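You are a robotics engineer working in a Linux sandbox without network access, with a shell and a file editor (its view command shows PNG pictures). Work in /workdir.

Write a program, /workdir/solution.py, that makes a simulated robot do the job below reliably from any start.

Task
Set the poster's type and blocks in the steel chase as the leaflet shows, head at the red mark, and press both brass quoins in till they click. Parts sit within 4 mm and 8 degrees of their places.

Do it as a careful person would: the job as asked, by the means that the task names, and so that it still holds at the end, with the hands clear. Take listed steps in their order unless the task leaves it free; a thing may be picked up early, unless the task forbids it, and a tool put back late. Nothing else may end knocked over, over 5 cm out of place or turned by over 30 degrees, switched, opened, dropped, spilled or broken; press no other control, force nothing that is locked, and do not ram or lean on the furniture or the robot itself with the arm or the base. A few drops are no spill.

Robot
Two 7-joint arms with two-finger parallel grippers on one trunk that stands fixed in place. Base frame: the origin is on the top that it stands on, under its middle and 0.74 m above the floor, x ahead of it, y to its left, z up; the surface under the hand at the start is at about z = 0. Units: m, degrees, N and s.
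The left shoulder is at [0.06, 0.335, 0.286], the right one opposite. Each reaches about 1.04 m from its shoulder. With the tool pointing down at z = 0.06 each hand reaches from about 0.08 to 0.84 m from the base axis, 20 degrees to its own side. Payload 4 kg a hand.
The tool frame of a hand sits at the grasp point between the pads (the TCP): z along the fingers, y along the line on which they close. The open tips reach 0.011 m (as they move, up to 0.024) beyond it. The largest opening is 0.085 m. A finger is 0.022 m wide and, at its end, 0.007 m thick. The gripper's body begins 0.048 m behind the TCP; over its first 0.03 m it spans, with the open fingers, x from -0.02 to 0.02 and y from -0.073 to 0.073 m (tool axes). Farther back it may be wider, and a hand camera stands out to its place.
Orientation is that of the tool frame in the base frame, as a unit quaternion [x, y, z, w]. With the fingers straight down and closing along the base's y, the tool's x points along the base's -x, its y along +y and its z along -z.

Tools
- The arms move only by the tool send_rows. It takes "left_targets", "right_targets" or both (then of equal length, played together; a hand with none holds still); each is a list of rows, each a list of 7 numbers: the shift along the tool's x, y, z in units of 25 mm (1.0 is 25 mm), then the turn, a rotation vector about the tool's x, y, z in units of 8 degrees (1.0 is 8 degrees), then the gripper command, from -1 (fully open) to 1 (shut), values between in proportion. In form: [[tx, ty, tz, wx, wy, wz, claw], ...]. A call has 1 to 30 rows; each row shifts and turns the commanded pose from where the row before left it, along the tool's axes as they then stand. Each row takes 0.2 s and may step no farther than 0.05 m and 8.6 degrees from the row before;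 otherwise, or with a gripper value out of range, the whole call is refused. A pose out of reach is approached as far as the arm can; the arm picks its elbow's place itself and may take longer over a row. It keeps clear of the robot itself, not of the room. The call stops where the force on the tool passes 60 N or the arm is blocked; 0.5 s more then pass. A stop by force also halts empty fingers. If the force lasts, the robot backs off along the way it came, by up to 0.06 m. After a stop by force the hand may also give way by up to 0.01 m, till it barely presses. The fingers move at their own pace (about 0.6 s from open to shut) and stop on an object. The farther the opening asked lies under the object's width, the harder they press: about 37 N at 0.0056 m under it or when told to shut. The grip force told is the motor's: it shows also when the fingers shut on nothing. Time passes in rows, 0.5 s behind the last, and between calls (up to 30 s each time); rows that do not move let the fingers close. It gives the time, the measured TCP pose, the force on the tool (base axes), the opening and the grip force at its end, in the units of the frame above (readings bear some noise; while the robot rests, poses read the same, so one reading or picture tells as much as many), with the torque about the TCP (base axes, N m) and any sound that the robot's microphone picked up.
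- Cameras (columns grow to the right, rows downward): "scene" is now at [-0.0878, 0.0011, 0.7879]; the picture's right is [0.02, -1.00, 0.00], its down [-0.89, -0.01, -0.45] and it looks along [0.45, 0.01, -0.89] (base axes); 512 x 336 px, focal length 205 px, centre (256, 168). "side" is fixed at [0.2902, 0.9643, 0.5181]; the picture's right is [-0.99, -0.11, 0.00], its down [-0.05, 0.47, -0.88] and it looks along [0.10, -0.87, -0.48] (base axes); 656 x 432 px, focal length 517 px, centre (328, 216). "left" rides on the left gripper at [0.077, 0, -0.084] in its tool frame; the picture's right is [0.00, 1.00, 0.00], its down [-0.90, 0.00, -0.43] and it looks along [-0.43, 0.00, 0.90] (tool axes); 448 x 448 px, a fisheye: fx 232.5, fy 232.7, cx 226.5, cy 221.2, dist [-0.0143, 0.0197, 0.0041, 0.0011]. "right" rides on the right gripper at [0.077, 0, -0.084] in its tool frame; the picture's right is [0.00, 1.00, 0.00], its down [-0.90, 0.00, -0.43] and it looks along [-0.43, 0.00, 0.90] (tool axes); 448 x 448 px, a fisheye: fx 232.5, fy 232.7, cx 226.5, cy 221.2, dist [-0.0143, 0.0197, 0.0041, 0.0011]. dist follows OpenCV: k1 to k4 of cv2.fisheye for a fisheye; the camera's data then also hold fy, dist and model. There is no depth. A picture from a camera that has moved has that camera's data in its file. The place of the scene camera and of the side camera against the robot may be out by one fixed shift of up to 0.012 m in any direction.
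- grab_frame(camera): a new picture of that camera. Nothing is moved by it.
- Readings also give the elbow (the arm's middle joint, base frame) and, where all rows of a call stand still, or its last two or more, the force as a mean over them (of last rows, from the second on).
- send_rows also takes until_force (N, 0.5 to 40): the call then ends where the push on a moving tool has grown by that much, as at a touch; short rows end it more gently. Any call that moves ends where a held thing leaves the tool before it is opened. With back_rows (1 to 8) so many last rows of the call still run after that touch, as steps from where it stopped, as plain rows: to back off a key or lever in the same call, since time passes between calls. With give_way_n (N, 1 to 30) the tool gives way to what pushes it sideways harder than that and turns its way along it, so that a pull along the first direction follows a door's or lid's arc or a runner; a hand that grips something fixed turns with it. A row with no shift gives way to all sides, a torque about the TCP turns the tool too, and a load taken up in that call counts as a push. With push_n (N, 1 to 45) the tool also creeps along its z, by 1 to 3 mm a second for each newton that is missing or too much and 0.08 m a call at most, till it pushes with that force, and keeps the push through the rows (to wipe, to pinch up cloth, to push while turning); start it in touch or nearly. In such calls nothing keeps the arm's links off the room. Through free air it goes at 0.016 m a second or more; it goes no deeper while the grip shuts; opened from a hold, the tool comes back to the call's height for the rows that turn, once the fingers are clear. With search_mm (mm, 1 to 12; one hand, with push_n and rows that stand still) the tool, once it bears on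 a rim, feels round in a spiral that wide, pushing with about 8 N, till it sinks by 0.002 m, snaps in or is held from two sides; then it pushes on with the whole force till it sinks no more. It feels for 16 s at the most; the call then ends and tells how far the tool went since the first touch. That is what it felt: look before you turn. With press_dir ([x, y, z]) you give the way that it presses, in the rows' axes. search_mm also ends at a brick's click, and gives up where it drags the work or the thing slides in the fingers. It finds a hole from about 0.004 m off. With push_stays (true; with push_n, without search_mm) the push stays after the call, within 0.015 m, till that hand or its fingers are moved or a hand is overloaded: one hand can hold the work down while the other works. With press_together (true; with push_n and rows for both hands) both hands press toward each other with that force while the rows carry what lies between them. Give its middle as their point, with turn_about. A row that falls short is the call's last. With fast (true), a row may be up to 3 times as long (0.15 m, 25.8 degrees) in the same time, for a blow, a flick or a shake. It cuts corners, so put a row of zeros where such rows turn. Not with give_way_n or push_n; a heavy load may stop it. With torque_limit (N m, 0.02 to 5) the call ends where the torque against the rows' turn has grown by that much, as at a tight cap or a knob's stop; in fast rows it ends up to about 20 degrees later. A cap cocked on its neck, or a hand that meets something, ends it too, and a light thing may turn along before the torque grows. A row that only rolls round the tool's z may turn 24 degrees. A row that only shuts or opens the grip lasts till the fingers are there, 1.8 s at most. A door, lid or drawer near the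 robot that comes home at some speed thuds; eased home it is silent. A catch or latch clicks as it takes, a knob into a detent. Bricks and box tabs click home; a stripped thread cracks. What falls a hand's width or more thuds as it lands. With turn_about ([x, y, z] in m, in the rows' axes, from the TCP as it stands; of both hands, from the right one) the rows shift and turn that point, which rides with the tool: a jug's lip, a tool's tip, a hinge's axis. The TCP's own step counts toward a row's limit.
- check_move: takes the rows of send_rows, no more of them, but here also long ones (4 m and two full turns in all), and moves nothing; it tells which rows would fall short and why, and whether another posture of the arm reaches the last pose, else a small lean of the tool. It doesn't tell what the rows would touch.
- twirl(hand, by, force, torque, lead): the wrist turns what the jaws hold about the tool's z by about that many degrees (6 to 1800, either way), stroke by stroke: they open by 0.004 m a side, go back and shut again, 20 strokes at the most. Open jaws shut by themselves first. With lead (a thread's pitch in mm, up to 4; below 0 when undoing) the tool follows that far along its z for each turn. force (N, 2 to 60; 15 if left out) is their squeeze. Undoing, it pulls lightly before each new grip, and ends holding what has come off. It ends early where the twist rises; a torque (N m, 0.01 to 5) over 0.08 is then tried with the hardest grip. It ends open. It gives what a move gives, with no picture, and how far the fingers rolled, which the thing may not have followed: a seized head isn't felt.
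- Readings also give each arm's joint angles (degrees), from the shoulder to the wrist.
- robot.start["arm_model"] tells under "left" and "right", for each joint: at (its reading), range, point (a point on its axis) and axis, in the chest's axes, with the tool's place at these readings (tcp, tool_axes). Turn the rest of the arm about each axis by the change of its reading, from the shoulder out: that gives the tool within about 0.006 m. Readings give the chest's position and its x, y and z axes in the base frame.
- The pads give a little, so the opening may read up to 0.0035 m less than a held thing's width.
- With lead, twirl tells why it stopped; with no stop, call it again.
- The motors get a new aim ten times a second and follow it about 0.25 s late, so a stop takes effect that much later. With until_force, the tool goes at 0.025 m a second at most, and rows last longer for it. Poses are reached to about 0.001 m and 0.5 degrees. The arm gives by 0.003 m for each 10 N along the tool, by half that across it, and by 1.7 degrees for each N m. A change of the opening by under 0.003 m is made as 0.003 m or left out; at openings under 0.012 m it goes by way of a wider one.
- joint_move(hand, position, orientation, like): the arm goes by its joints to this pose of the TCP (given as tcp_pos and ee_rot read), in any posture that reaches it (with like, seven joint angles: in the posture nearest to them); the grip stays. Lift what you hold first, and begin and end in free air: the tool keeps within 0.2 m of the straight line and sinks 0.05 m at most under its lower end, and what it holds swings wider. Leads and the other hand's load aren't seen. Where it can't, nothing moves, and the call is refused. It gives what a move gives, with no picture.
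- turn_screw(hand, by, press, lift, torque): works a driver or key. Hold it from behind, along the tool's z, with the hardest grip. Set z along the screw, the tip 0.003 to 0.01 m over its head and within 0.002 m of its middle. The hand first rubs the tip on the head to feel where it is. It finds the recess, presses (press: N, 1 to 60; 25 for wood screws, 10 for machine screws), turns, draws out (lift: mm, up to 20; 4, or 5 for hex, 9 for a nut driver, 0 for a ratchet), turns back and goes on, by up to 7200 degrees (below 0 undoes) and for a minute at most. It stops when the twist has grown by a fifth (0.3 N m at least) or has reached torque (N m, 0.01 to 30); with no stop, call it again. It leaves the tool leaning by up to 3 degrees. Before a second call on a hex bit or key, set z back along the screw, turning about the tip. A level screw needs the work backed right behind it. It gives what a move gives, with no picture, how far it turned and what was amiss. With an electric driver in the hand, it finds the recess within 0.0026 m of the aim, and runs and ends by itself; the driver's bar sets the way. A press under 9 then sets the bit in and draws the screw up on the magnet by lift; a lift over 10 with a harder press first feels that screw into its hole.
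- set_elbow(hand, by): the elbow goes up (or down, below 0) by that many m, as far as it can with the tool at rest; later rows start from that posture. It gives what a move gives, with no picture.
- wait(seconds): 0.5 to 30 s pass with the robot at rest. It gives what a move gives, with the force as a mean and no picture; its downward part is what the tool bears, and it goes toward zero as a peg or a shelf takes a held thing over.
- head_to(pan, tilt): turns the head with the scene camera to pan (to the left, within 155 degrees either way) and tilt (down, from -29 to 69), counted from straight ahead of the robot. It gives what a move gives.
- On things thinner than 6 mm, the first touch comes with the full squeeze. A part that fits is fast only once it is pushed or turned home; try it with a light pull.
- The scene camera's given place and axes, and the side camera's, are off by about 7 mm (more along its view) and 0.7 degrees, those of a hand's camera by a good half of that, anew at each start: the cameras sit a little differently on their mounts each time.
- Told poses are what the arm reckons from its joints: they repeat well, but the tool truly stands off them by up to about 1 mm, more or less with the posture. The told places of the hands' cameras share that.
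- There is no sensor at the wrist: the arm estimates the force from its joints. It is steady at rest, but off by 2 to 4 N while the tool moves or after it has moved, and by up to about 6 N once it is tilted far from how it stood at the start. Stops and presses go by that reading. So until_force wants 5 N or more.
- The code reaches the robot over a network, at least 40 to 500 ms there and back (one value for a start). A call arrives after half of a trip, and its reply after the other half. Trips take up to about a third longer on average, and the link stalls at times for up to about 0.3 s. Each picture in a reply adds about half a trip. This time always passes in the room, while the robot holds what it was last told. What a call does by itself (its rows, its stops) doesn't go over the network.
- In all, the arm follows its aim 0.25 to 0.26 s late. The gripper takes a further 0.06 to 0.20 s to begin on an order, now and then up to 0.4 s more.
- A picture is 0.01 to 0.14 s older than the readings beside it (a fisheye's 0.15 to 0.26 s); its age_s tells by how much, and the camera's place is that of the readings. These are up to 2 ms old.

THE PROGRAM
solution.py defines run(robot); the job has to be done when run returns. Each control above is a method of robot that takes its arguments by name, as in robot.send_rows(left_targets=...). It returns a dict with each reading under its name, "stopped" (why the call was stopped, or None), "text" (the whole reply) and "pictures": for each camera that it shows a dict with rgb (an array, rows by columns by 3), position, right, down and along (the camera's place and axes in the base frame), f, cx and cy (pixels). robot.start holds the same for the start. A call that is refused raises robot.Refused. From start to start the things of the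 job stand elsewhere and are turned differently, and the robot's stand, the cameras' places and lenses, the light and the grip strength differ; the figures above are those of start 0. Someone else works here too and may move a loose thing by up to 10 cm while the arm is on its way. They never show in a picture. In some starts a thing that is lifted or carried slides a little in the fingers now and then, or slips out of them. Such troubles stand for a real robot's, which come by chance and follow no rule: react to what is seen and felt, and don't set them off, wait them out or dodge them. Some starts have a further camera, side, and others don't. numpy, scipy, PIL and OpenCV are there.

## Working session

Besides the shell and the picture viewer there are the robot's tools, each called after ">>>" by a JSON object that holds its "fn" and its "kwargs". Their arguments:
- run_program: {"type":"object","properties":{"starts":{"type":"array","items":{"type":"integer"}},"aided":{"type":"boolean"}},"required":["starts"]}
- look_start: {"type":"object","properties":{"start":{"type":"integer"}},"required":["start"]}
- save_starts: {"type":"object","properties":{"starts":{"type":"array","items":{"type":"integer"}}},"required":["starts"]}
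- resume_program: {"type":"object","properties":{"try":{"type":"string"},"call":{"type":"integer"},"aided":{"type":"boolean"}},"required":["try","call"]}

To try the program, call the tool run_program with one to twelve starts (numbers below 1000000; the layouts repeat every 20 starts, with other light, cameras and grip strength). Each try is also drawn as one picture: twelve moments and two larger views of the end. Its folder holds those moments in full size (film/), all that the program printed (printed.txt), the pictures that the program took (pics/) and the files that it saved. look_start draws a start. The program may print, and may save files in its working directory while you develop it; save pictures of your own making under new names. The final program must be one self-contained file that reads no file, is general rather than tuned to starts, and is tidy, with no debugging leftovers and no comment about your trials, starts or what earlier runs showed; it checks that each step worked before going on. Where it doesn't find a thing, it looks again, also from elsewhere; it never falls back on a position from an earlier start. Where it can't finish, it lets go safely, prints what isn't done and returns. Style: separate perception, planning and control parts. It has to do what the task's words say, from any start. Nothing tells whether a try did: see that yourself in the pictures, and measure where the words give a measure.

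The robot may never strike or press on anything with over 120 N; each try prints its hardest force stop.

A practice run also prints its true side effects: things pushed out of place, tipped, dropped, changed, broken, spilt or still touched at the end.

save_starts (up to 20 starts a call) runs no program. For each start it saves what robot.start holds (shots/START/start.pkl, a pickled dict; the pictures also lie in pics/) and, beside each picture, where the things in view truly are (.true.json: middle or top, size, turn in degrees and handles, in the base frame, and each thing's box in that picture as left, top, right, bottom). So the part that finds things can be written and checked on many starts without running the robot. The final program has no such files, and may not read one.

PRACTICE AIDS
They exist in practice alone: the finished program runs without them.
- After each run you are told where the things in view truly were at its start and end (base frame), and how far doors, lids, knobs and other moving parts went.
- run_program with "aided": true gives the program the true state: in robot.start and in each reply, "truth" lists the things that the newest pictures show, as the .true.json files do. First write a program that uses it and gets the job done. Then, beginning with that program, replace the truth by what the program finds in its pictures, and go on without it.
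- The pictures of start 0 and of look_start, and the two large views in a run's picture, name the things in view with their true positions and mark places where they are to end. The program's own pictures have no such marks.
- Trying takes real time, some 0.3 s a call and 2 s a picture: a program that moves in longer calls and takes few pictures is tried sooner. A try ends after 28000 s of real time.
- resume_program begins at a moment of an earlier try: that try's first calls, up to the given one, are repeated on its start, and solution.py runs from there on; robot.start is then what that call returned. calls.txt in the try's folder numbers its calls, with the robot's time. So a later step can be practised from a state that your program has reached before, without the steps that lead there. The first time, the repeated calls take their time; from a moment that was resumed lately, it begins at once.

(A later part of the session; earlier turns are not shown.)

>>> {"fn": "run_program", "kwargs": {"starts": [20,21,23,24,25,26,27,30,35,36,38,39], "aided": true}}

```text
start 20: the program ran to its end; ended at 83 s after 42 calls; force stops 0; side effects: none; picture: runs/007_start20/film.png
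truly, at the start (base frame, m): steel chase middle [0.37, 0.08, 0.014], turned -90.0 degrees; wood letter p middle [0.37, 0.305, 0.018], turned -84.0 degrees; wood letter r middle [0.132, 0.257, 0.012], turned -167.0 degrees; wood letter i middle [0.315, 0.372, 0.018], turned -41.0 degrees; wood letter n middle [0.465, 0.305, 0.018], turned -97.0 degrees; wood letter t middle [0.491, 0.504, 0.018], turned 44.0 degrees; long spacing stick middle [0.48, -0.13, 0.013], turned -89.0 degrees; fern picture block middle [0.216, -0.088, 0.017], turned -164.0 degrees; short spacing stick middle [0.318, -0.326, 0.013], turned -160.0 degrees; fish picture block middle [0.235, -0.192, 0.018], turned 113.0 degrees; long spacing stick middle [0.422, -0.13, 0.013], turned -92.0 degrees; star ornament middle [0.43, 0.365, 0.018], turned -36.0 degrees; wood letter s middle [0.241, 0.234, 0.018], turned -164.0 degrees; wood letter a middle [0.443, 0.224, 0.018], turned 111.0 degrees; wood letter l middle [0.37, 0.23, 0.018], turned -93.0 degrees; wood letter e middle [0.37, 0.38, 0.018], turned -99.0 degrees
truly, at the end (base frame, m): steel chase middle [0.37, 0.08, 0.014], turned -90.0 degrees; wood letter p middle [0.37, 0.305, 0.018], turned -84.0 degrees; wood letter r middle [0.132, 0.257, 0.012], turned -167.0 degrees; wood letter i middle [0.315, 0.372, 0.018], turned -41.0 degrees; wood letter n middle [0.465, 0.305, 0.018], turned -97.0 degrees; wood letter t middle [0.491, 0.504, 0.018], turned 44.0 degrees; long spacing stick middle [0.48, -0.13, 0.013], turned -89.0 degrees; fern picture block middle [0.216, -0.088, 0.017], turned -164.0 degrees; short spacing stick middle [0.318, -0.326, 0.013], turned -160.0 degrees; fish picture block middle [0.235, -0.192, 0.018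], turned 113.0 degrees; long spacing stick middle [0.422, -0.13, 0.013], turned -92.0 degrees; star ornament middle [0.43, 0.365, 0.018], turned -36.0 degrees; wood letter s middle [0.241, 0.234, 0.018], turned -164.0 degrees; wood letter a middle [0.443, 0.224, 0.018], turned 111.0 degrees; wood letter l middle [0.37, 0.23, 0.018], turned -93.0 degrees; wood letter e middle [0.37, 0.38, 0.018], turned -99.0 degrees

start 21: the program ran to its end; ended at 87 s after 41 calls; force stops 0; side effects: none; picture: runs/007_start21/film.png
truly, at the start (base frame, m): steel chase middle [0.371, 0.028, 0.014], turned -90.0 degrees; wood letter p middle [0.371, 0.253, 0.018], turned -84.0 degrees; wood letter r middle [0.316, 0.232, 0.018], turned 10.0 degrees; wood letter i middle [0.216, 0.351, 0.017], turned -77.0 degrees; wood letter n middle [0.505, 0.242, 0.018], turned -19.0 degrees; wood letter t middle [0.496, 0.464, 0.018], turned 101.0 degrees; long spacing stick middle [0.481, -0.182, 0.013], turned -89.0 degrees; fern picture block middle [0.281, -0.142, 0.018], turned -87.0 degrees; short spacing stick middle [0.263, -0.376, 0.013], turned -168.0 degrees; fish picture block middle [0.294, -0.279, 0.018], turned -112.0 degrees; long spacing stick middle [0.423, -0.182, 0.013], turned -92.0 degrees; star ornament middle [0.382, 0.339, 0.018], turned -142.0 degrees; wood letter s middle [0.286, 0.16, 0.018], turned -69.0 degrees; wood letter a middle [0.505, 0.172, 0.018], turned -22.0 degrees; wood letter l middle [0.424, 0.185, 0.018], turned -101.0 degrees; wood letter e middle [0.411, 0.422, 0.018], turned 27.0 degrees
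truly, at the end (base frame, m): steel chase middle [0.371, 0.028, 0.014], turned -90.0 degrees; wood letter p middle [0.371, 0.253, 0.018], turned -84.0 degrees; wood letter r middle [0.316, 0.232, 0.018], turned 10.0 degrees; wood letter i middle [0.216, 0.351, 0.017], turned -77.0 degrees; wood letter n middle [0.505, 0.242, 0.018], turned -19.0 degrees; wood letter t middle [0.496, 0.464, 0.018], turned 101.0 degrees; long spacing stick middle [0.481, -0.182, 0.013], turned -89.0 degrees; fern picture block middle [0.281, -0.142, 0.018], turned -87.0 degrees; short spacing stick middle [0.263, -0.376, 0.013], turned -168.0 degrees; fish picture block middle [0.294, -0.279, 0.018], turned -112.0 degrees; long spacing stick middle [0.423, -0.182, 0.013], turned -92.0 degrees; star ornament middle [0.382, 0.339, 0.018], turned -142.0 degrees; wood letter s middle [0.286, 0.16, 0.018], turned -69.0 degrees; wood letter a middle [0.505, 0.172, 0.018], turned -22.0 degrees; wood letter l middle [0.424, 0.185, 0.018], turned -101.0 degrees; wood letter e middle [0.411, 0.422, 0.018], turned 27.0 degrees

start 23: the program ran to its end; ended at 90 s after 41 calls; force stops 0; side effects: none; picture: runs/007_start23/film.png
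truly, at the start (base frame, m): steel chase middle [0.37, 0.08, 0.014], turned -90.0 degrees; wood letter p middle [0.37, 0.305, 0.018], turned -84.0 degrees; wood letter r middle [0.207, 0.332, 0.016], turned 101.0 degrees; wood letter i middle [0.301, 0.417, 0.018], turned -13.0 degrees; wood letter n middle [0.462, 0.292, 0.018], turned 120.0 degrees; wood letter t middle [0.458, 0.491, 0.018], turned 5.0 degrees; long spacing stick middle [0.48, -0.13, 0.013], turned -89.0 degrees; fern picture block middle [0.28, -0.09, 0.018], turned -87.0 degrees; short spacing stick middle [0.225, -0.299, 0.013], turned 42.0 degrees; fish picture block middle [0.293, -0.179, 0.018], turned 173.0 degrees; long spacing stick middle [0.422, -0.13, 0.013], turned -92.0 degrees; star ornament middle [0.534, 0.463, 0.015], turned 135.0 degrees; wood letter s middle [0.29, 0.25, 0.018], turned 170.0 degrees; wood letter a middle [0.478, 0.224, 0.018], turned 145.0 degrees; wood letter l middle [0.409, 0.208, 0.018], turned 3.0 degrees; wood letter e middle [0.408, 0.426, 0.018], turned 66.0 degrees
truly, at the end (base frame, m): steel chase middle [0.37, 0.08, 0.014], turned -90.0 degrees; wood letter p middle [0.37, 0.305, 0.018], turned -84.0 degrees; wood letter r middle [0.207, 0.332, 0.016], turned 101.0 degrees; wood letter i middle [0.301, 0.417, 0.018], turned -13.0 degrees; wood letter n middle [0.462, 0.292, 0.018], turned 120.0 degrees; wood letter t middle [0.458, 0.491, 0.018], turned 5.0 degrees; long spacing stick middle [0.48, -0.13, 0.013], turned -89.0 degrees; fern picture block middle [0.28, -0.09, 0.018], turned -87.0 degrees; short spacing stick middle [0.225, -0.299, 0.013], turned 42.0 degrees; fish picture block middle [0.293, -0.179, 0.018], turned 173.0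 degrees; long spacing stick middle [0.422, -0.13, 0.013], turned -92.0 degrees; star ornament middle [0.534, 0.463, 0.015], turned 135.0 degrees; wood letter s middle [0.29, 0.25, 0.018], turned 170.0 degrees; wood letter a middle [0.478, 0.224, 0.018], turned 145.0 degrees; wood letter l middle [0.409, 0.208, 0.018], turned 3.0 degrees; wood letter e middle [0.408, 0.426, 0.018], turned 66.0 degrees

start 24: the program ran to its end; ended at 90 s after 42 calls; force stops 0; side effects: none; picture: runs/007_start24/film.png
truly, at the start (base frame, m): steel chase middle [0.32, 0.03, 0.014], turned -90.0 degrees; wood letter p middle [0.363, 0.225, 0.018], turned -179.0 degrees; wood letter r middle [0.202, 0.297, 0.018], turned 3.0 degrees; wood letter i middle [0.203, 0.353, 0.018], turned -52.0 degrees; wood letter n middle [0.415, 0.255, 0.018], turned -97.0 degrees; wood letter t middle [0.525, 0.44, 0.012], turned 42.0 degrees; long spacing stick middle [0.43, -0.18, 0.013], turned -89.0 degrees; fern picture block middle [0.184, -0.147, 0.018], turned 13.0 degrees; short spacing stick middle [0.462, -0.293, 0.013], turned 179.0 degrees; fish picture block middle [0.202, -0.276, 0.018], turned 131.0 degrees; long spacing stick middle [0.375, -0.164, 0.013], turned 104.0 degrees; star ornament middle [0.434, 0.476, 0.017], turned 24.0 degrees; wood letter s middle [0.225, 0.18, 0.018], turned -83.0 degrees; wood letter a middle [0.453, 0.196, 0.018], turned 102.0 degrees; wood letter l middle [0.31, 0.202, 0.018], turned 22.0 degrees; wood letter e middle [0.336, 0.364, 0.018], turned 84.0 degrees
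truly, at the end (base frame, m): steel chase middle [0.32, 0.03, 0.014], turned -90.0 degrees; wood letter p middle [0.363, 0.225, 0.018], turned -179.0 degrees; wood letter r middle [0.202, 0.297, 0.018], turned 3.0 degrees; wood letter i middle [0.203, 0.353, 0.018], turned -52.0 degrees; wood letter n middle [0.415, 0.255, 0.018], turned -97.0 degrees; wood letter t middle [0.525, 0.44, 0.012], turned 42.0 degrees; long spacing stick middle [0.43, -0.18, 0.013], turned -89.0 degrees; fern picture block middle [0.184, -0.147, 0.018], turned 13.0 degrees; short spacing stick middle [0.462, -0.293, 0.013], turned 179.0 degrees; fish picture block middle [0.202, -0.276, 0.018], turned 131.0 degrees; long spacing stick middle [0.375, -0.164, 0.013], turned 104.0 degrees; star ornament middle [0.434, 0.476, 0.017], turned 24.0 degrees; wood letter s middle [0.225, 0.18, 0.018], turned -83.0 degrees; wood letter a middle [0.453, 0.196, 0.018], turned 102.0 degrees; wood letter l middle [0.31, 0.202, 0.018], turned 22.0 degrees; wood letter e middle [0.336, 0.364, 0.018], turned 84.0 degrees

start 25: the program ran to its end; ended at 77 s after 41 calls; force stops 0; side effects: none; picture: runs/007_start25/film.png
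truly, at the start (base frame, m): steel chase middle [0.37, -0.02, 0.014], turned -90.0 degrees; wood letter p middle [0.37, 0.205, 0.018], turned -84.0 degrees; wood letter r middle [0.209, 0.268, 0.016], turned 167.0 degrees; wood letter i middle [0.329, 0.288, 0.018], turned -66.0 degrees; wood letter n middle [0.465, 0.205, 0.018], turned -97.0 degrees; wood letter t middle [0.564, 0.47, 0.012], turned -26.0 degrees; long spacing stick middle [0.48, -0.23, 0.013], turned -89.0 degrees; fern picture block middle [0.248, -0.19, 0.018], turned 65.0 degrees; short spacing stick middle [0.398, -0.354, 0.013], turned 167.0 degrees; fish picture block middle [0.248, -0.309, 0.018], turned -111.0 degrees; long spacing stick middle [0.422, -0.23, 0.013], turned -92.0 degrees; star ornament middle [0.551, 0.377, 0.011], turned -4.0 degrees; wood letter s middle [0.3, 0.157, 0.018], turned 96.0 degrees; wood letter a middle [0.449, 0.13, 0.018], turned 115.0 degrees; wood letter l middle [0.386, 0.129, 0.018], turned 164.0 degrees; wood letter e middle [0.394, 0.302, 0.018], turned -62.0 degrees
truly, at the end (base frame, m): steel chase middle [0.37, -0.02, 0.014], turned -90.0 degrees; wood letter p middle [0.37, 0.205, 0.018], turned -84.0 degrees; wood letter r middle [0.209, 0.268, 0.016], turned 167.0 degrees; wood letter i middle [0.329, 0.288, 0.018], turned -66.0 degrees; wood letter n middle [0.465, 0.205, 0.018], turned -97.0 degrees; wood letter t middle [0.564, 0.47, 0.012], turned -26.0 degrees; long spacing stick middle [0.48, -0.23, 0.013], turned -89.0 degrees; fern picture block middle [0.248, -0.19, 0.018], turned 65.0 degrees; short spacing stick middle [0.398, -0.354, 0.013], turned 167.0 degrees; fish picture block middle [0.248, -0.309, 0.018], turned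 -111.0 degrees; long spacing stick middle [0.422, -0.23, 0.013], turned -92.0 degrees; star ornament middle [0.551, 0.377, 0.011], turned -4.0 degrees; wood letter s middle [0.3, 0.157, 0.018], turned 96.0 degrees; wood letter a middle [0.449, 0.13, 0.018], turned 115.0 degrees; wood letter l middle [0.386, 0.129, 0.018], turned 164.0 degrees; wood letter e middle [0.394, 0.302, 0.018], turned -62.0 degrees

start 26: the program ran to its end; ended at 93 s after 42 calls; force stops 0; side effects: none; picture: runs/007_start26/film.png
truly, at the start (base frame, m): steel chase middle [0.37, -0.02, 0.014], turned -90.0 degrees; wood letter p middle [0.382, 0.193, 0.018], turned 11.0 degrees; wood letter r middle [0.248, 0.193, 0.018], turned 170.0 degrees; wood letter i middle [0.183, 0.353, 0.012], turned -11.0 degrees; wood letter n middle [0.465, 0.205, 0.018], turned -97.0 degrees; wood letter t middle [0.482, 0.425, 0.017], turned -145.0 degrees; long spacing stick middle [0.48, -0.23, 0.013], turned -89.0 degrees; fern picture block middle [0.243, -0.187, 0.018], turned -14.0 degrees; short spacing stick middle [0.532, -0.287, 0.011], turned -52.0 degrees; fish picture block middle [0.236, -0.286, 0.018], turned 54.0 degrees; long spacing stick middle [0.422, -0.23, 0.013], turned -92.0 degrees; star ornament middle [0.401, 0.406, 0.018], turned 61.0 degrees; wood letter s middle [0.307, 0.136, 0.018], turned -106.0 degrees; wood letter a middle [0.465, 0.13, 0.018], turned -86.0 degrees; wood letter l middle [0.37, 0.13, 0.018], turned -93.0 degrees; wood letter e middle [0.384, 0.296, 0.018], turned 125.0 degrees
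truly, at the end (base frame, m): steel chase middle [0.37, -0.02, 0.014], turned -90.0 degrees; wood letter p middle [0.382, 0.193, 0.018], turned 11.0 degrees; wood letter r middle [0.248, 0.193, 0.018], turned 170.0 degrees; wood letter i middle [0.183, 0.353, 0.012], turned -11.0 degrees; wood letter n middle [0.465, 0.205, 0.018], turned -97.0 degrees; wood letter t middle [0.482, 0.425, 0.017], turned -145.0 degrees; long spacing stick middle [0.48, -0.23, 0.013], turned -89.0 degrees; fern picture block middle [0.243, -0.187, 0.018], turned -14.0 degrees; short spacing stick middle [0.532, -0.287, 0.011], turned -52.0 degrees; fish picture block middle [0.236, -0.286, 0.018], turned 54.0 degrees; long spacing stick middle [0.422, -0.23, 0.013], turned -92.0 degrees; star ornament middle [0.401, 0.406, 0.018], turned 61.0 degrees; wood letter s middle [0.307, 0.136, 0.018], turned -106.0 degrees; wood letter a middle [0.465, 0.13, 0.018], turned -86.0 degrees; wood letter l middle [0.37, 0.13, 0.018], turned -93.0 degrees; wood letter e middle [0.384, 0.296, 0.018], turned 125.0 degrees

start 27: the program ran to its end; ended at 86 s after 42 calls; force stops 0; side effects: none; picture: runs/007_start27/film.png
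truly, at the start (base frame, m): steel chase middle [0.385, -0.137, 0.014], turned -87.0 degrees; wood letter p middle [0.381, 0.089, 0.018], turned -40.0 degrees; wood letter r middle [0.291, 0.133, 0.018], turned 3.0 degrees; wood letter i middle [0.239, 0.203, 0.018], turned -121.0 degrees; wood letter n middle [0.465, 0.105, 0.018], turned -97.0 degrees; wood letter t middle [0.514, 0.325, 0.017], turned -58.0 degrees; long spacing stick middle [0.48, -0.33, 0.013], turned -89.0 degrees; fern picture block middle [0.289, -0.323, 0.018], turned 178.0 degrees; short spacing stick middle [0.343, -0.551, 0.013], turned -146.0 degrees; fish picture block middle [0.28, -0.405, 0.018], turned -87.0 degrees; long spacing stick middle [0.422, -0.33, 0.013], turned -92.0 degrees; star ornament middle [0.568, 0.203, 0.012], turned 33.0 degrees; wood letter s middle [0.228, 0.023, 0.018], turned 9.0 degrees; wood letter a middle [0.449, 0.039, 0.018], turned -113.0 degrees; wood letter l middle [0.37, 0.03, 0.018], turned -93.0 degrees; wood letter e middle [0.37, 0.18, 0.018], turned -99.0 degrees
truly, at the end (base frame, m): steel chase middle [0.385, -0.137, 0.014], turned -87.0 degrees; wood letter p middle [0.381, 0.089, 0.018], turned -40.0 degrees; wood letter r middle [0.291, 0.133, 0.018], turned 3.0 degrees; wood letter i middle [0.239, 0.203, 0.018], turned -121.0 degrees; wood letter n middle [0.465, 0.105, 0.018], turned -97.0 degrees; wood letter t middle [0.514, 0.325, 0.017], turned -58.0 degrees; long spacing stick middle [0.48, -0.33, 0.013], turned -89.0 degrees; fern picture block middle [0.289, -0.323, 0.018], turned 178.0 degrees; short spacing stick middle [0.343, -0.551, 0.013], turned -146.0 degrees; fish picture block middle [0.28, -0.405, 0.018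], turned -87.0 degrees; long spacing stick middle [0.422, -0.33, 0.013], turned -92.0 degrees; star ornament middle [0.568, 0.203, 0.012], turned 33.0 degrees; wood letter s middle [0.228, 0.023, 0.018], turned 9.0 degrees; wood letter a middle [0.449, 0.039, 0.018], turned -113.0 degrees; wood letter l middle [0.37, 0.03, 0.018], turned -93.0 degrees; wood letter e middle [0.37, 0.18, 0.018], turned -99.0 degrees

start 30: the program ran to its end; ended at 105 s after 42 calls; force stops 0; side effects: none; picture: runs/007_start30/film.png
truly, at the start (base frame, m): steel chase middle [0.32, -0.07, 0.014], turned -90.0 degrees; wood letter p middle [0.32, 0.155, 0.018], turned -84.0 degrees; wood letter r middle [0.251, 0.176, 0.018], turned 111.0 degrees; wood letter i middle [0.297, 0.281, 0.018], turned -135.0 degrees; wood letter n middle [0.415, 0.155, 0.018], turned -97.0 degrees; wood letter t middle [0.426, 0.339, 0.018], turned -130.0 degrees; long spacing stick middle [0.43, -0.28, 0.013], turned -89.0 degrees; fern picture block middle [0.202, -0.219, 0.018], turned -115.0 degrees; short spacing stick middle [0.16, -0.396, 0.011], turned -40.0 degrees; fish picture block middle [0.251, -0.363, 0.018], turned -119.0 degrees; long spacing stick middle [0.372, -0.28, 0.013], turned -92.0 degrees; star ornament middle [0.365, 0.298, 0.018], turned -158.0 degrees; wood letter s middle [0.138, 0.088, 0.012], turned 95.0 degrees; wood letter a middle [0.415, 0.08, 0.018], turned -86.0 degrees; wood letter l middle [0.343, 0.093, 0.018], turned -36.0 degrees; wood letter e middle [0.367, 0.233, 0.018], turned -38.0 degrees
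truly, at the end (base frame, m): steel chase middle [0.32, -0.07, 0.014], turned -90.0 degrees; wood letter p middle [0.32, 0.155, 0.018], turned -84.0 degrees; wood letter r middle [0.251, 0.176, 0.018], turned 111.0 degrees; wood letter i middle [0.297, 0.281, 0.018], turned -135.0 degrees; wood letter n middle [0.415, 0.155, 0.018], turned -97.0 degrees; wood letter t middle [0.426, 0.339, 0.018], turned -130.0 degrees; long spacing stick middle [0.43, -0.28, 0.013], turned -89.0 degrees; fern picture block middle [0.202, -0.219, 0.018], turned -115.0 degrees; short spacing stick middle [0.16, -0.396, 0.011], turned -40.0 degrees; fish picture block middle [0.251, -0.363, 0.018], turned -119.0 degrees; long spacing stick middle [0.372, -0.28, 0.013], turned -92.0 degrees; star ornament middle [0.365, 0.298, 0.018], turned -158.0 degrees; wood letter s middle [0.138, 0.088, 0.012], turned 95.0 degrees; wood letter a middle [0.415, 0.08, 0.018], turned -86.0 degrees; wood letter l middle [0.343, 0.093, 0.018], turned -36.0 degrees; wood letter e middle [0.367, 0.233, 0.018], turned -38.0 degrees

start 35: the program ran to its end; ended at 87 s after 42 calls; force stops 0; side effects: none; picture: runs/007_start35/film.png
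truly, at the start (base frame, m): steel chase middle [0.37, 0.03, 0.014], turned -90.0 degrees; wood letter p middle [0.37, 0.255, 0.018], turned -84.0 degrees; wood letter r middle [0.093, 0.182, 0.012], turned -128.0 degrees; wood letter i middle [0.225, 0.406, 0.018], turned -28.0 degrees; wood letter n middle [0.465, 0.255, 0.018], turned -97.0 degrees; wood letter t middle [0.432, 0.479, 0.016], turned -156.0 degrees; long spacing stick middle [0.507, -0.17, 0.013], turned 78.0 degrees; fern picture block middle [0.23, -0.136, 0.018], turned 129.0 degrees; short spacing stick middle [0.274, -0.412, 0.013], turned 16.0 degrees; fish picture block middle [0.229, -0.231, 0.018], turned 162.0 degrees; long spacing stick middle [0.422, -0.18, 0.013], turned -92.0 degrees; star ornament middle [0.545, 0.439, 0.011], turned -12.0 degrees; wood letter s middle [0.21, 0.196, 0.015], turned -170.0 degrees; wood letter a middle [0.428, 0.201, 0.018], turned 94.0 degrees; wood letter l middle [0.37, 0.18, 0.018], turned -93.0 degrees; wood letter e middle [0.407, 0.349, 0.018], turned 168.0 degrees
truly, at the end (base frame, m): steel chase middle [0.37, 0.03, 0.014], turned -90.0 degrees; wood letter p middle [0.37, 0.255, 0.018], turned -84.0 degrees; wood letter r middle [0.093, 0.182, 0.012], turned -128.0 degrees; wood letter i middle [0.225, 0.406, 0.018], turned -28.0 degrees; wood letter n middle [0.465, 0.255, 0.018], turned -97.0 degrees; wood letter t middle [0.432, 0.479, 0.016], turned -156.0 degrees; long spacing stick middle [0.507, -0.17, 0.013], turned 78.0 degrees; fern picture block middle [0.23, -0.136, 0.018], turned 129.0 degrees; short spacing stick middle [0.274, -0.412, 0.013], turned 16.0 degrees; fish picture block middle [0.229, -0.231, 0.018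], turned 162.0 degrees; long spacing stick middle [0.422, -0.18, 0.013], turned -92.0 degrees; star ornament middle [0.545, 0.439, 0.011], turned -12.0 degrees; wood letter s middle [0.21, 0.196, 0.015], turned -170.0 degrees; wood letter a middle [0.428, 0.201, 0.018], turned 94.0 degrees; wood letter l middle [0.37, 0.18, 0.018], turned -93.0 degrees; wood letter e middle [0.407, 0.349, 0.018], turned 168.0 degrees

start 36: the program ran to its end; ended at 86 s after 42 calls; force stops 0; side effects: none; picture: runs/007_start36/film.png
truly, at the start (base frame, m): steel chase middle [0.37, -0.02, 0.014], turned -90.0 degrees; wood letter p middle [0.37, 0.205, 0.018], turned -84.0 degrees; wood letter r middle [0.172, 0.224, 0.012], turned -171.0 degrees; wood letter i middle [0.204, 0.308, 0.01], turned -175.0 degrees; wood letter n middle [0.431, 0.203, 0.018], turned -30.0 degrees; wood letter t middle [0.487, 0.338, 0.018], turned 126.0 degrees; long spacing stick middle [0.511, -0.165, 0.013], turned 88.0 degrees; fern picture block middle [0.24, -0.216, 0.018], turned -18.0 degrees; short spacing stick middle [0.383, -0.388, 0.013], turned -113.0 degrees; fish picture block middle [0.296, -0.348, 0.018], turned -38.0 degrees; long spacing stick middle [0.422, -0.23, 0.013], turned -92.0 degrees; star ornament middle [0.407, 0.339, 0.018], turned -125.0 degrees; wood letter s middle [0.166, 0.155, 0.012], turned -54.0 degrees; wood letter a middle [0.465, 0.13, 0.018], turned -86.0 degrees; wood letter l middle [0.387, 0.116, 0.018], turned -42.0 degrees; wood letter e middle [0.37, 0.28, 0.018], turned -99.0 degrees
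truly, at the end (base frame, m): steel chase middle [0.37, -0.02, 0.014], turned -90.0 degrees; wood letter p middle [0.37, 0.205, 0.018], turned -84.0 degrees; wood letter r middle [0.172, 0.224, 0.012], turned -171.0 degrees; wood letter i middle [0.204, 0.308, 0.01], turned -175.0 degrees; wood letter n middle [0.431, 0.203, 0.018], turned -30.0 degrees; wood letter t middle [0.487, 0.338, 0.018], turned 126.0 degrees; long spacing stick middle [0.511, -0.165, 0.013], turned 88.0 degrees; fern picture block middle [0.24, -0.216, 0.018], turned -18.0 degrees; short spacing stick middle [0.383, -0.388, 0.013], turned -113.0 degrees; fish picture block middle [0.296, -0.348, 0.018], turned -38.0 degrees; long spacing stick middle [0.422, -0.23, 0.013], turned -92.0 degrees; star ornament middle [0.407, 0.339, 0.018], turned -125.0 degrees; wood letter s middle [0.166, 0.155, 0.012], turned -54.0 degrees; wood letter a middle [0.465, 0.13, 0.018], turned -86.0 degrees; wood letter l middle [0.387, 0.116, 0.018], turned -42.0 degrees; wood letter e middle [0.37, 0.28, 0.018], turned -99.0 degrees

start 38: the program ran to its end; ended at 88 s after 42 calls; force stops 0; side effects: none; picture: runs/007_start38/film.png
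truly, at the start (base frame, m): steel chase middle [0.37, -0.12, 0.014], turned -90.0 degrees; wood letter p middle [0.405, 0.085, 0.018], turned 41.0 degrees; wood letter r middle [0.122, 0.021, 0.012], turned 164.0 degrees; wood letter i middle [0.271, 0.236, 0.018], turned 151.0 degrees; wood letter n middle [0.465, 0.105, 0.018], turned -97.0 degrees; wood letter t middle [0.467, 0.298, 0.018], turned 110.0 degrees; long spacing stick middle [0.48, -0.33, 0.013], turned -89.0 degrees; fern picture block middle [0.235, -0.28, 0.018], turned 104.0 degrees; short spacing stick middle [0.508, -0.563, 0.012], turned 126.0 degrees; fish picture block middle [0.294, -0.417, 0.018], turned -101.0 degrees; long spacing stick middle [0.425, -0.342, 0.013], turned 82.0 degrees; star ornament middle [0.392, 0.331, 0.016], turned 21.0 degrees; wood letter s middle [0.275, 0.03, 0.018], turned -83.0 degrees; wood letter a middle [0.482, 0.034, 0.018], turned -59.0 degrees; wood letter l middle [0.37, 0.03, 0.018], turned -93.0 degrees; wood letter e middle [0.37, 0.18, 0.018], turned -99.0 degrees
truly, at the end (base frame, m): steel chase middle [0.37, -0.12, 0.014], turned -90.0 degrees; wood letter p middle [0.405, 0.085, 0.018], turned 41.0 degrees; wood letter r middle [0.122, 0.021, 0.012], turned 164.0 degrees; wood letter i middle [0.271, 0.236, 0.018], turned 151.0 degrees; wood letter n middle [0.465, 0.105, 0.018], turned -97.0 degrees; wood letter t middle [0.467, 0.298, 0.018], turned 110.0 degrees; long spacing stick middle [0.48, -0.33, 0.013], turned -89.0 degrees; fern picture block middle [0.235, -0.28, 0.018], turned 104.0 degrees; short spacing stick middle [0.508, -0.563, 0.012], turned 126.0 degrees; fish picture block middle [0.294, -0.417, 0.018],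 turned -101.0 degrees; long spacing stick middle [0.425, -0.342, 0.013], turned 82.0 degrees; star ornament middle [0.392, 0.331, 0.016], turned 21.0 degrees; wood letter s middle [0.275, 0.03, 0.018], turned -83.0 degrees; wood letter a middle [0.482, 0.034, 0.018], turned -59.0 degrees; wood letter l middle [0.37, 0.03, 0.018], turned -93.0 degrees; wood letter e middle [0.37, 0.18, 0.018], turned -99.0 degrees

start 39: the program ran to its end; ended at 73 s after 41 calls; force stops 0; side effects: none; picture: runs/007_start39/film.png
truly, at the start (base frame, m): steel chase middle [0.37, 0.03, 0.014], turned -90.0 degrees; wood letter p middle [0.392, 0.24, 0.018], turned 13.0 degrees; wood letter r middle [0.309, 0.263, 0.018], turned -30.0 degrees; wood letter i middle [0.067, 0.212, 0.012], turned 151.0 degrees; wood letter n middle [0.465, 0.255, 0.018], turned -97.0 degrees; wood letter t middle [0.468, 0.46, 0.018], turned 39.0 degrees; long spacing stick middle [0.48, -0.18, 0.013], turned -89.0 degrees; fern picture block middle [0.289, -0.124, 0.018], turned -57.0 degrees; short spacing stick middle [0.211, -0.34, 0.011], turned -57.0 degrees; fish picture block middle [0.222, -0.253, 0.018], turned 98.0 degrees; long spacing stick middle [0.422, -0.18, 0.013], turned -92.0 degrees; star ornament middle [0.455, 0.353, 0.018], turned -57.0 degrees; wood letter s middle [0.297, 0.199, 0.018], turned -110.0 degrees; wood letter a middle [0.475, 0.183, 0.018], turned -71.0 degrees; wood letter l middle [0.388, 0.178, 0.018], turned 156.0 degrees; wood letter e middle [0.393, 0.369, 0.018], turned 26.0 degrees
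truly, at the end (base frame, m): steel chase middle [0.37, 0.03, 0.014], turned -90.0 degrees; wood letter p middle [0.392, 0.24, 0.018], turned 13.0 degrees; wood letter r middle [0.309, 0.263, 0.018], turned -30.0 degrees; wood letter i middle [0.067, 0.212, 0.012], turned 151.0 degrees; wood letter n middle [0.465, 0.255, 0.018], turned -97.0 degrees; wood letter t middle [0.468, 0.46, 0.018], turned 39.0 degrees; long spacing stick middle [0.48, -0.18, 0.013], turned -89.0 degrees; fern picture block middle [0.289, -0.124, 0.018], turned -57.0 degrees; short spacing stick middle [0.211, -0.34, 0.011], turned -57.0 degrees; fish picture block middle [0.222, -0.253, 0.018], turned 98.0 degrees; long spacing stick middle [0.422, -0.18, 0.013], turned -92.0 degrees; star ornament middle [0.455, 0.353, 0.018], turned -57.0 degrees; wood letter s middle [0.297, 0.199, 0.018], turned -110.0 degrees; wood letter a middle [0.475, 0.183, 0.018], turned -71.0 degrees; wood letter l middle [0.388, 0.178, 0.018], turned 156.0 degrees; wood letter e middle [0.393, 0.369, 0.018], turned 26.0 degrees
```

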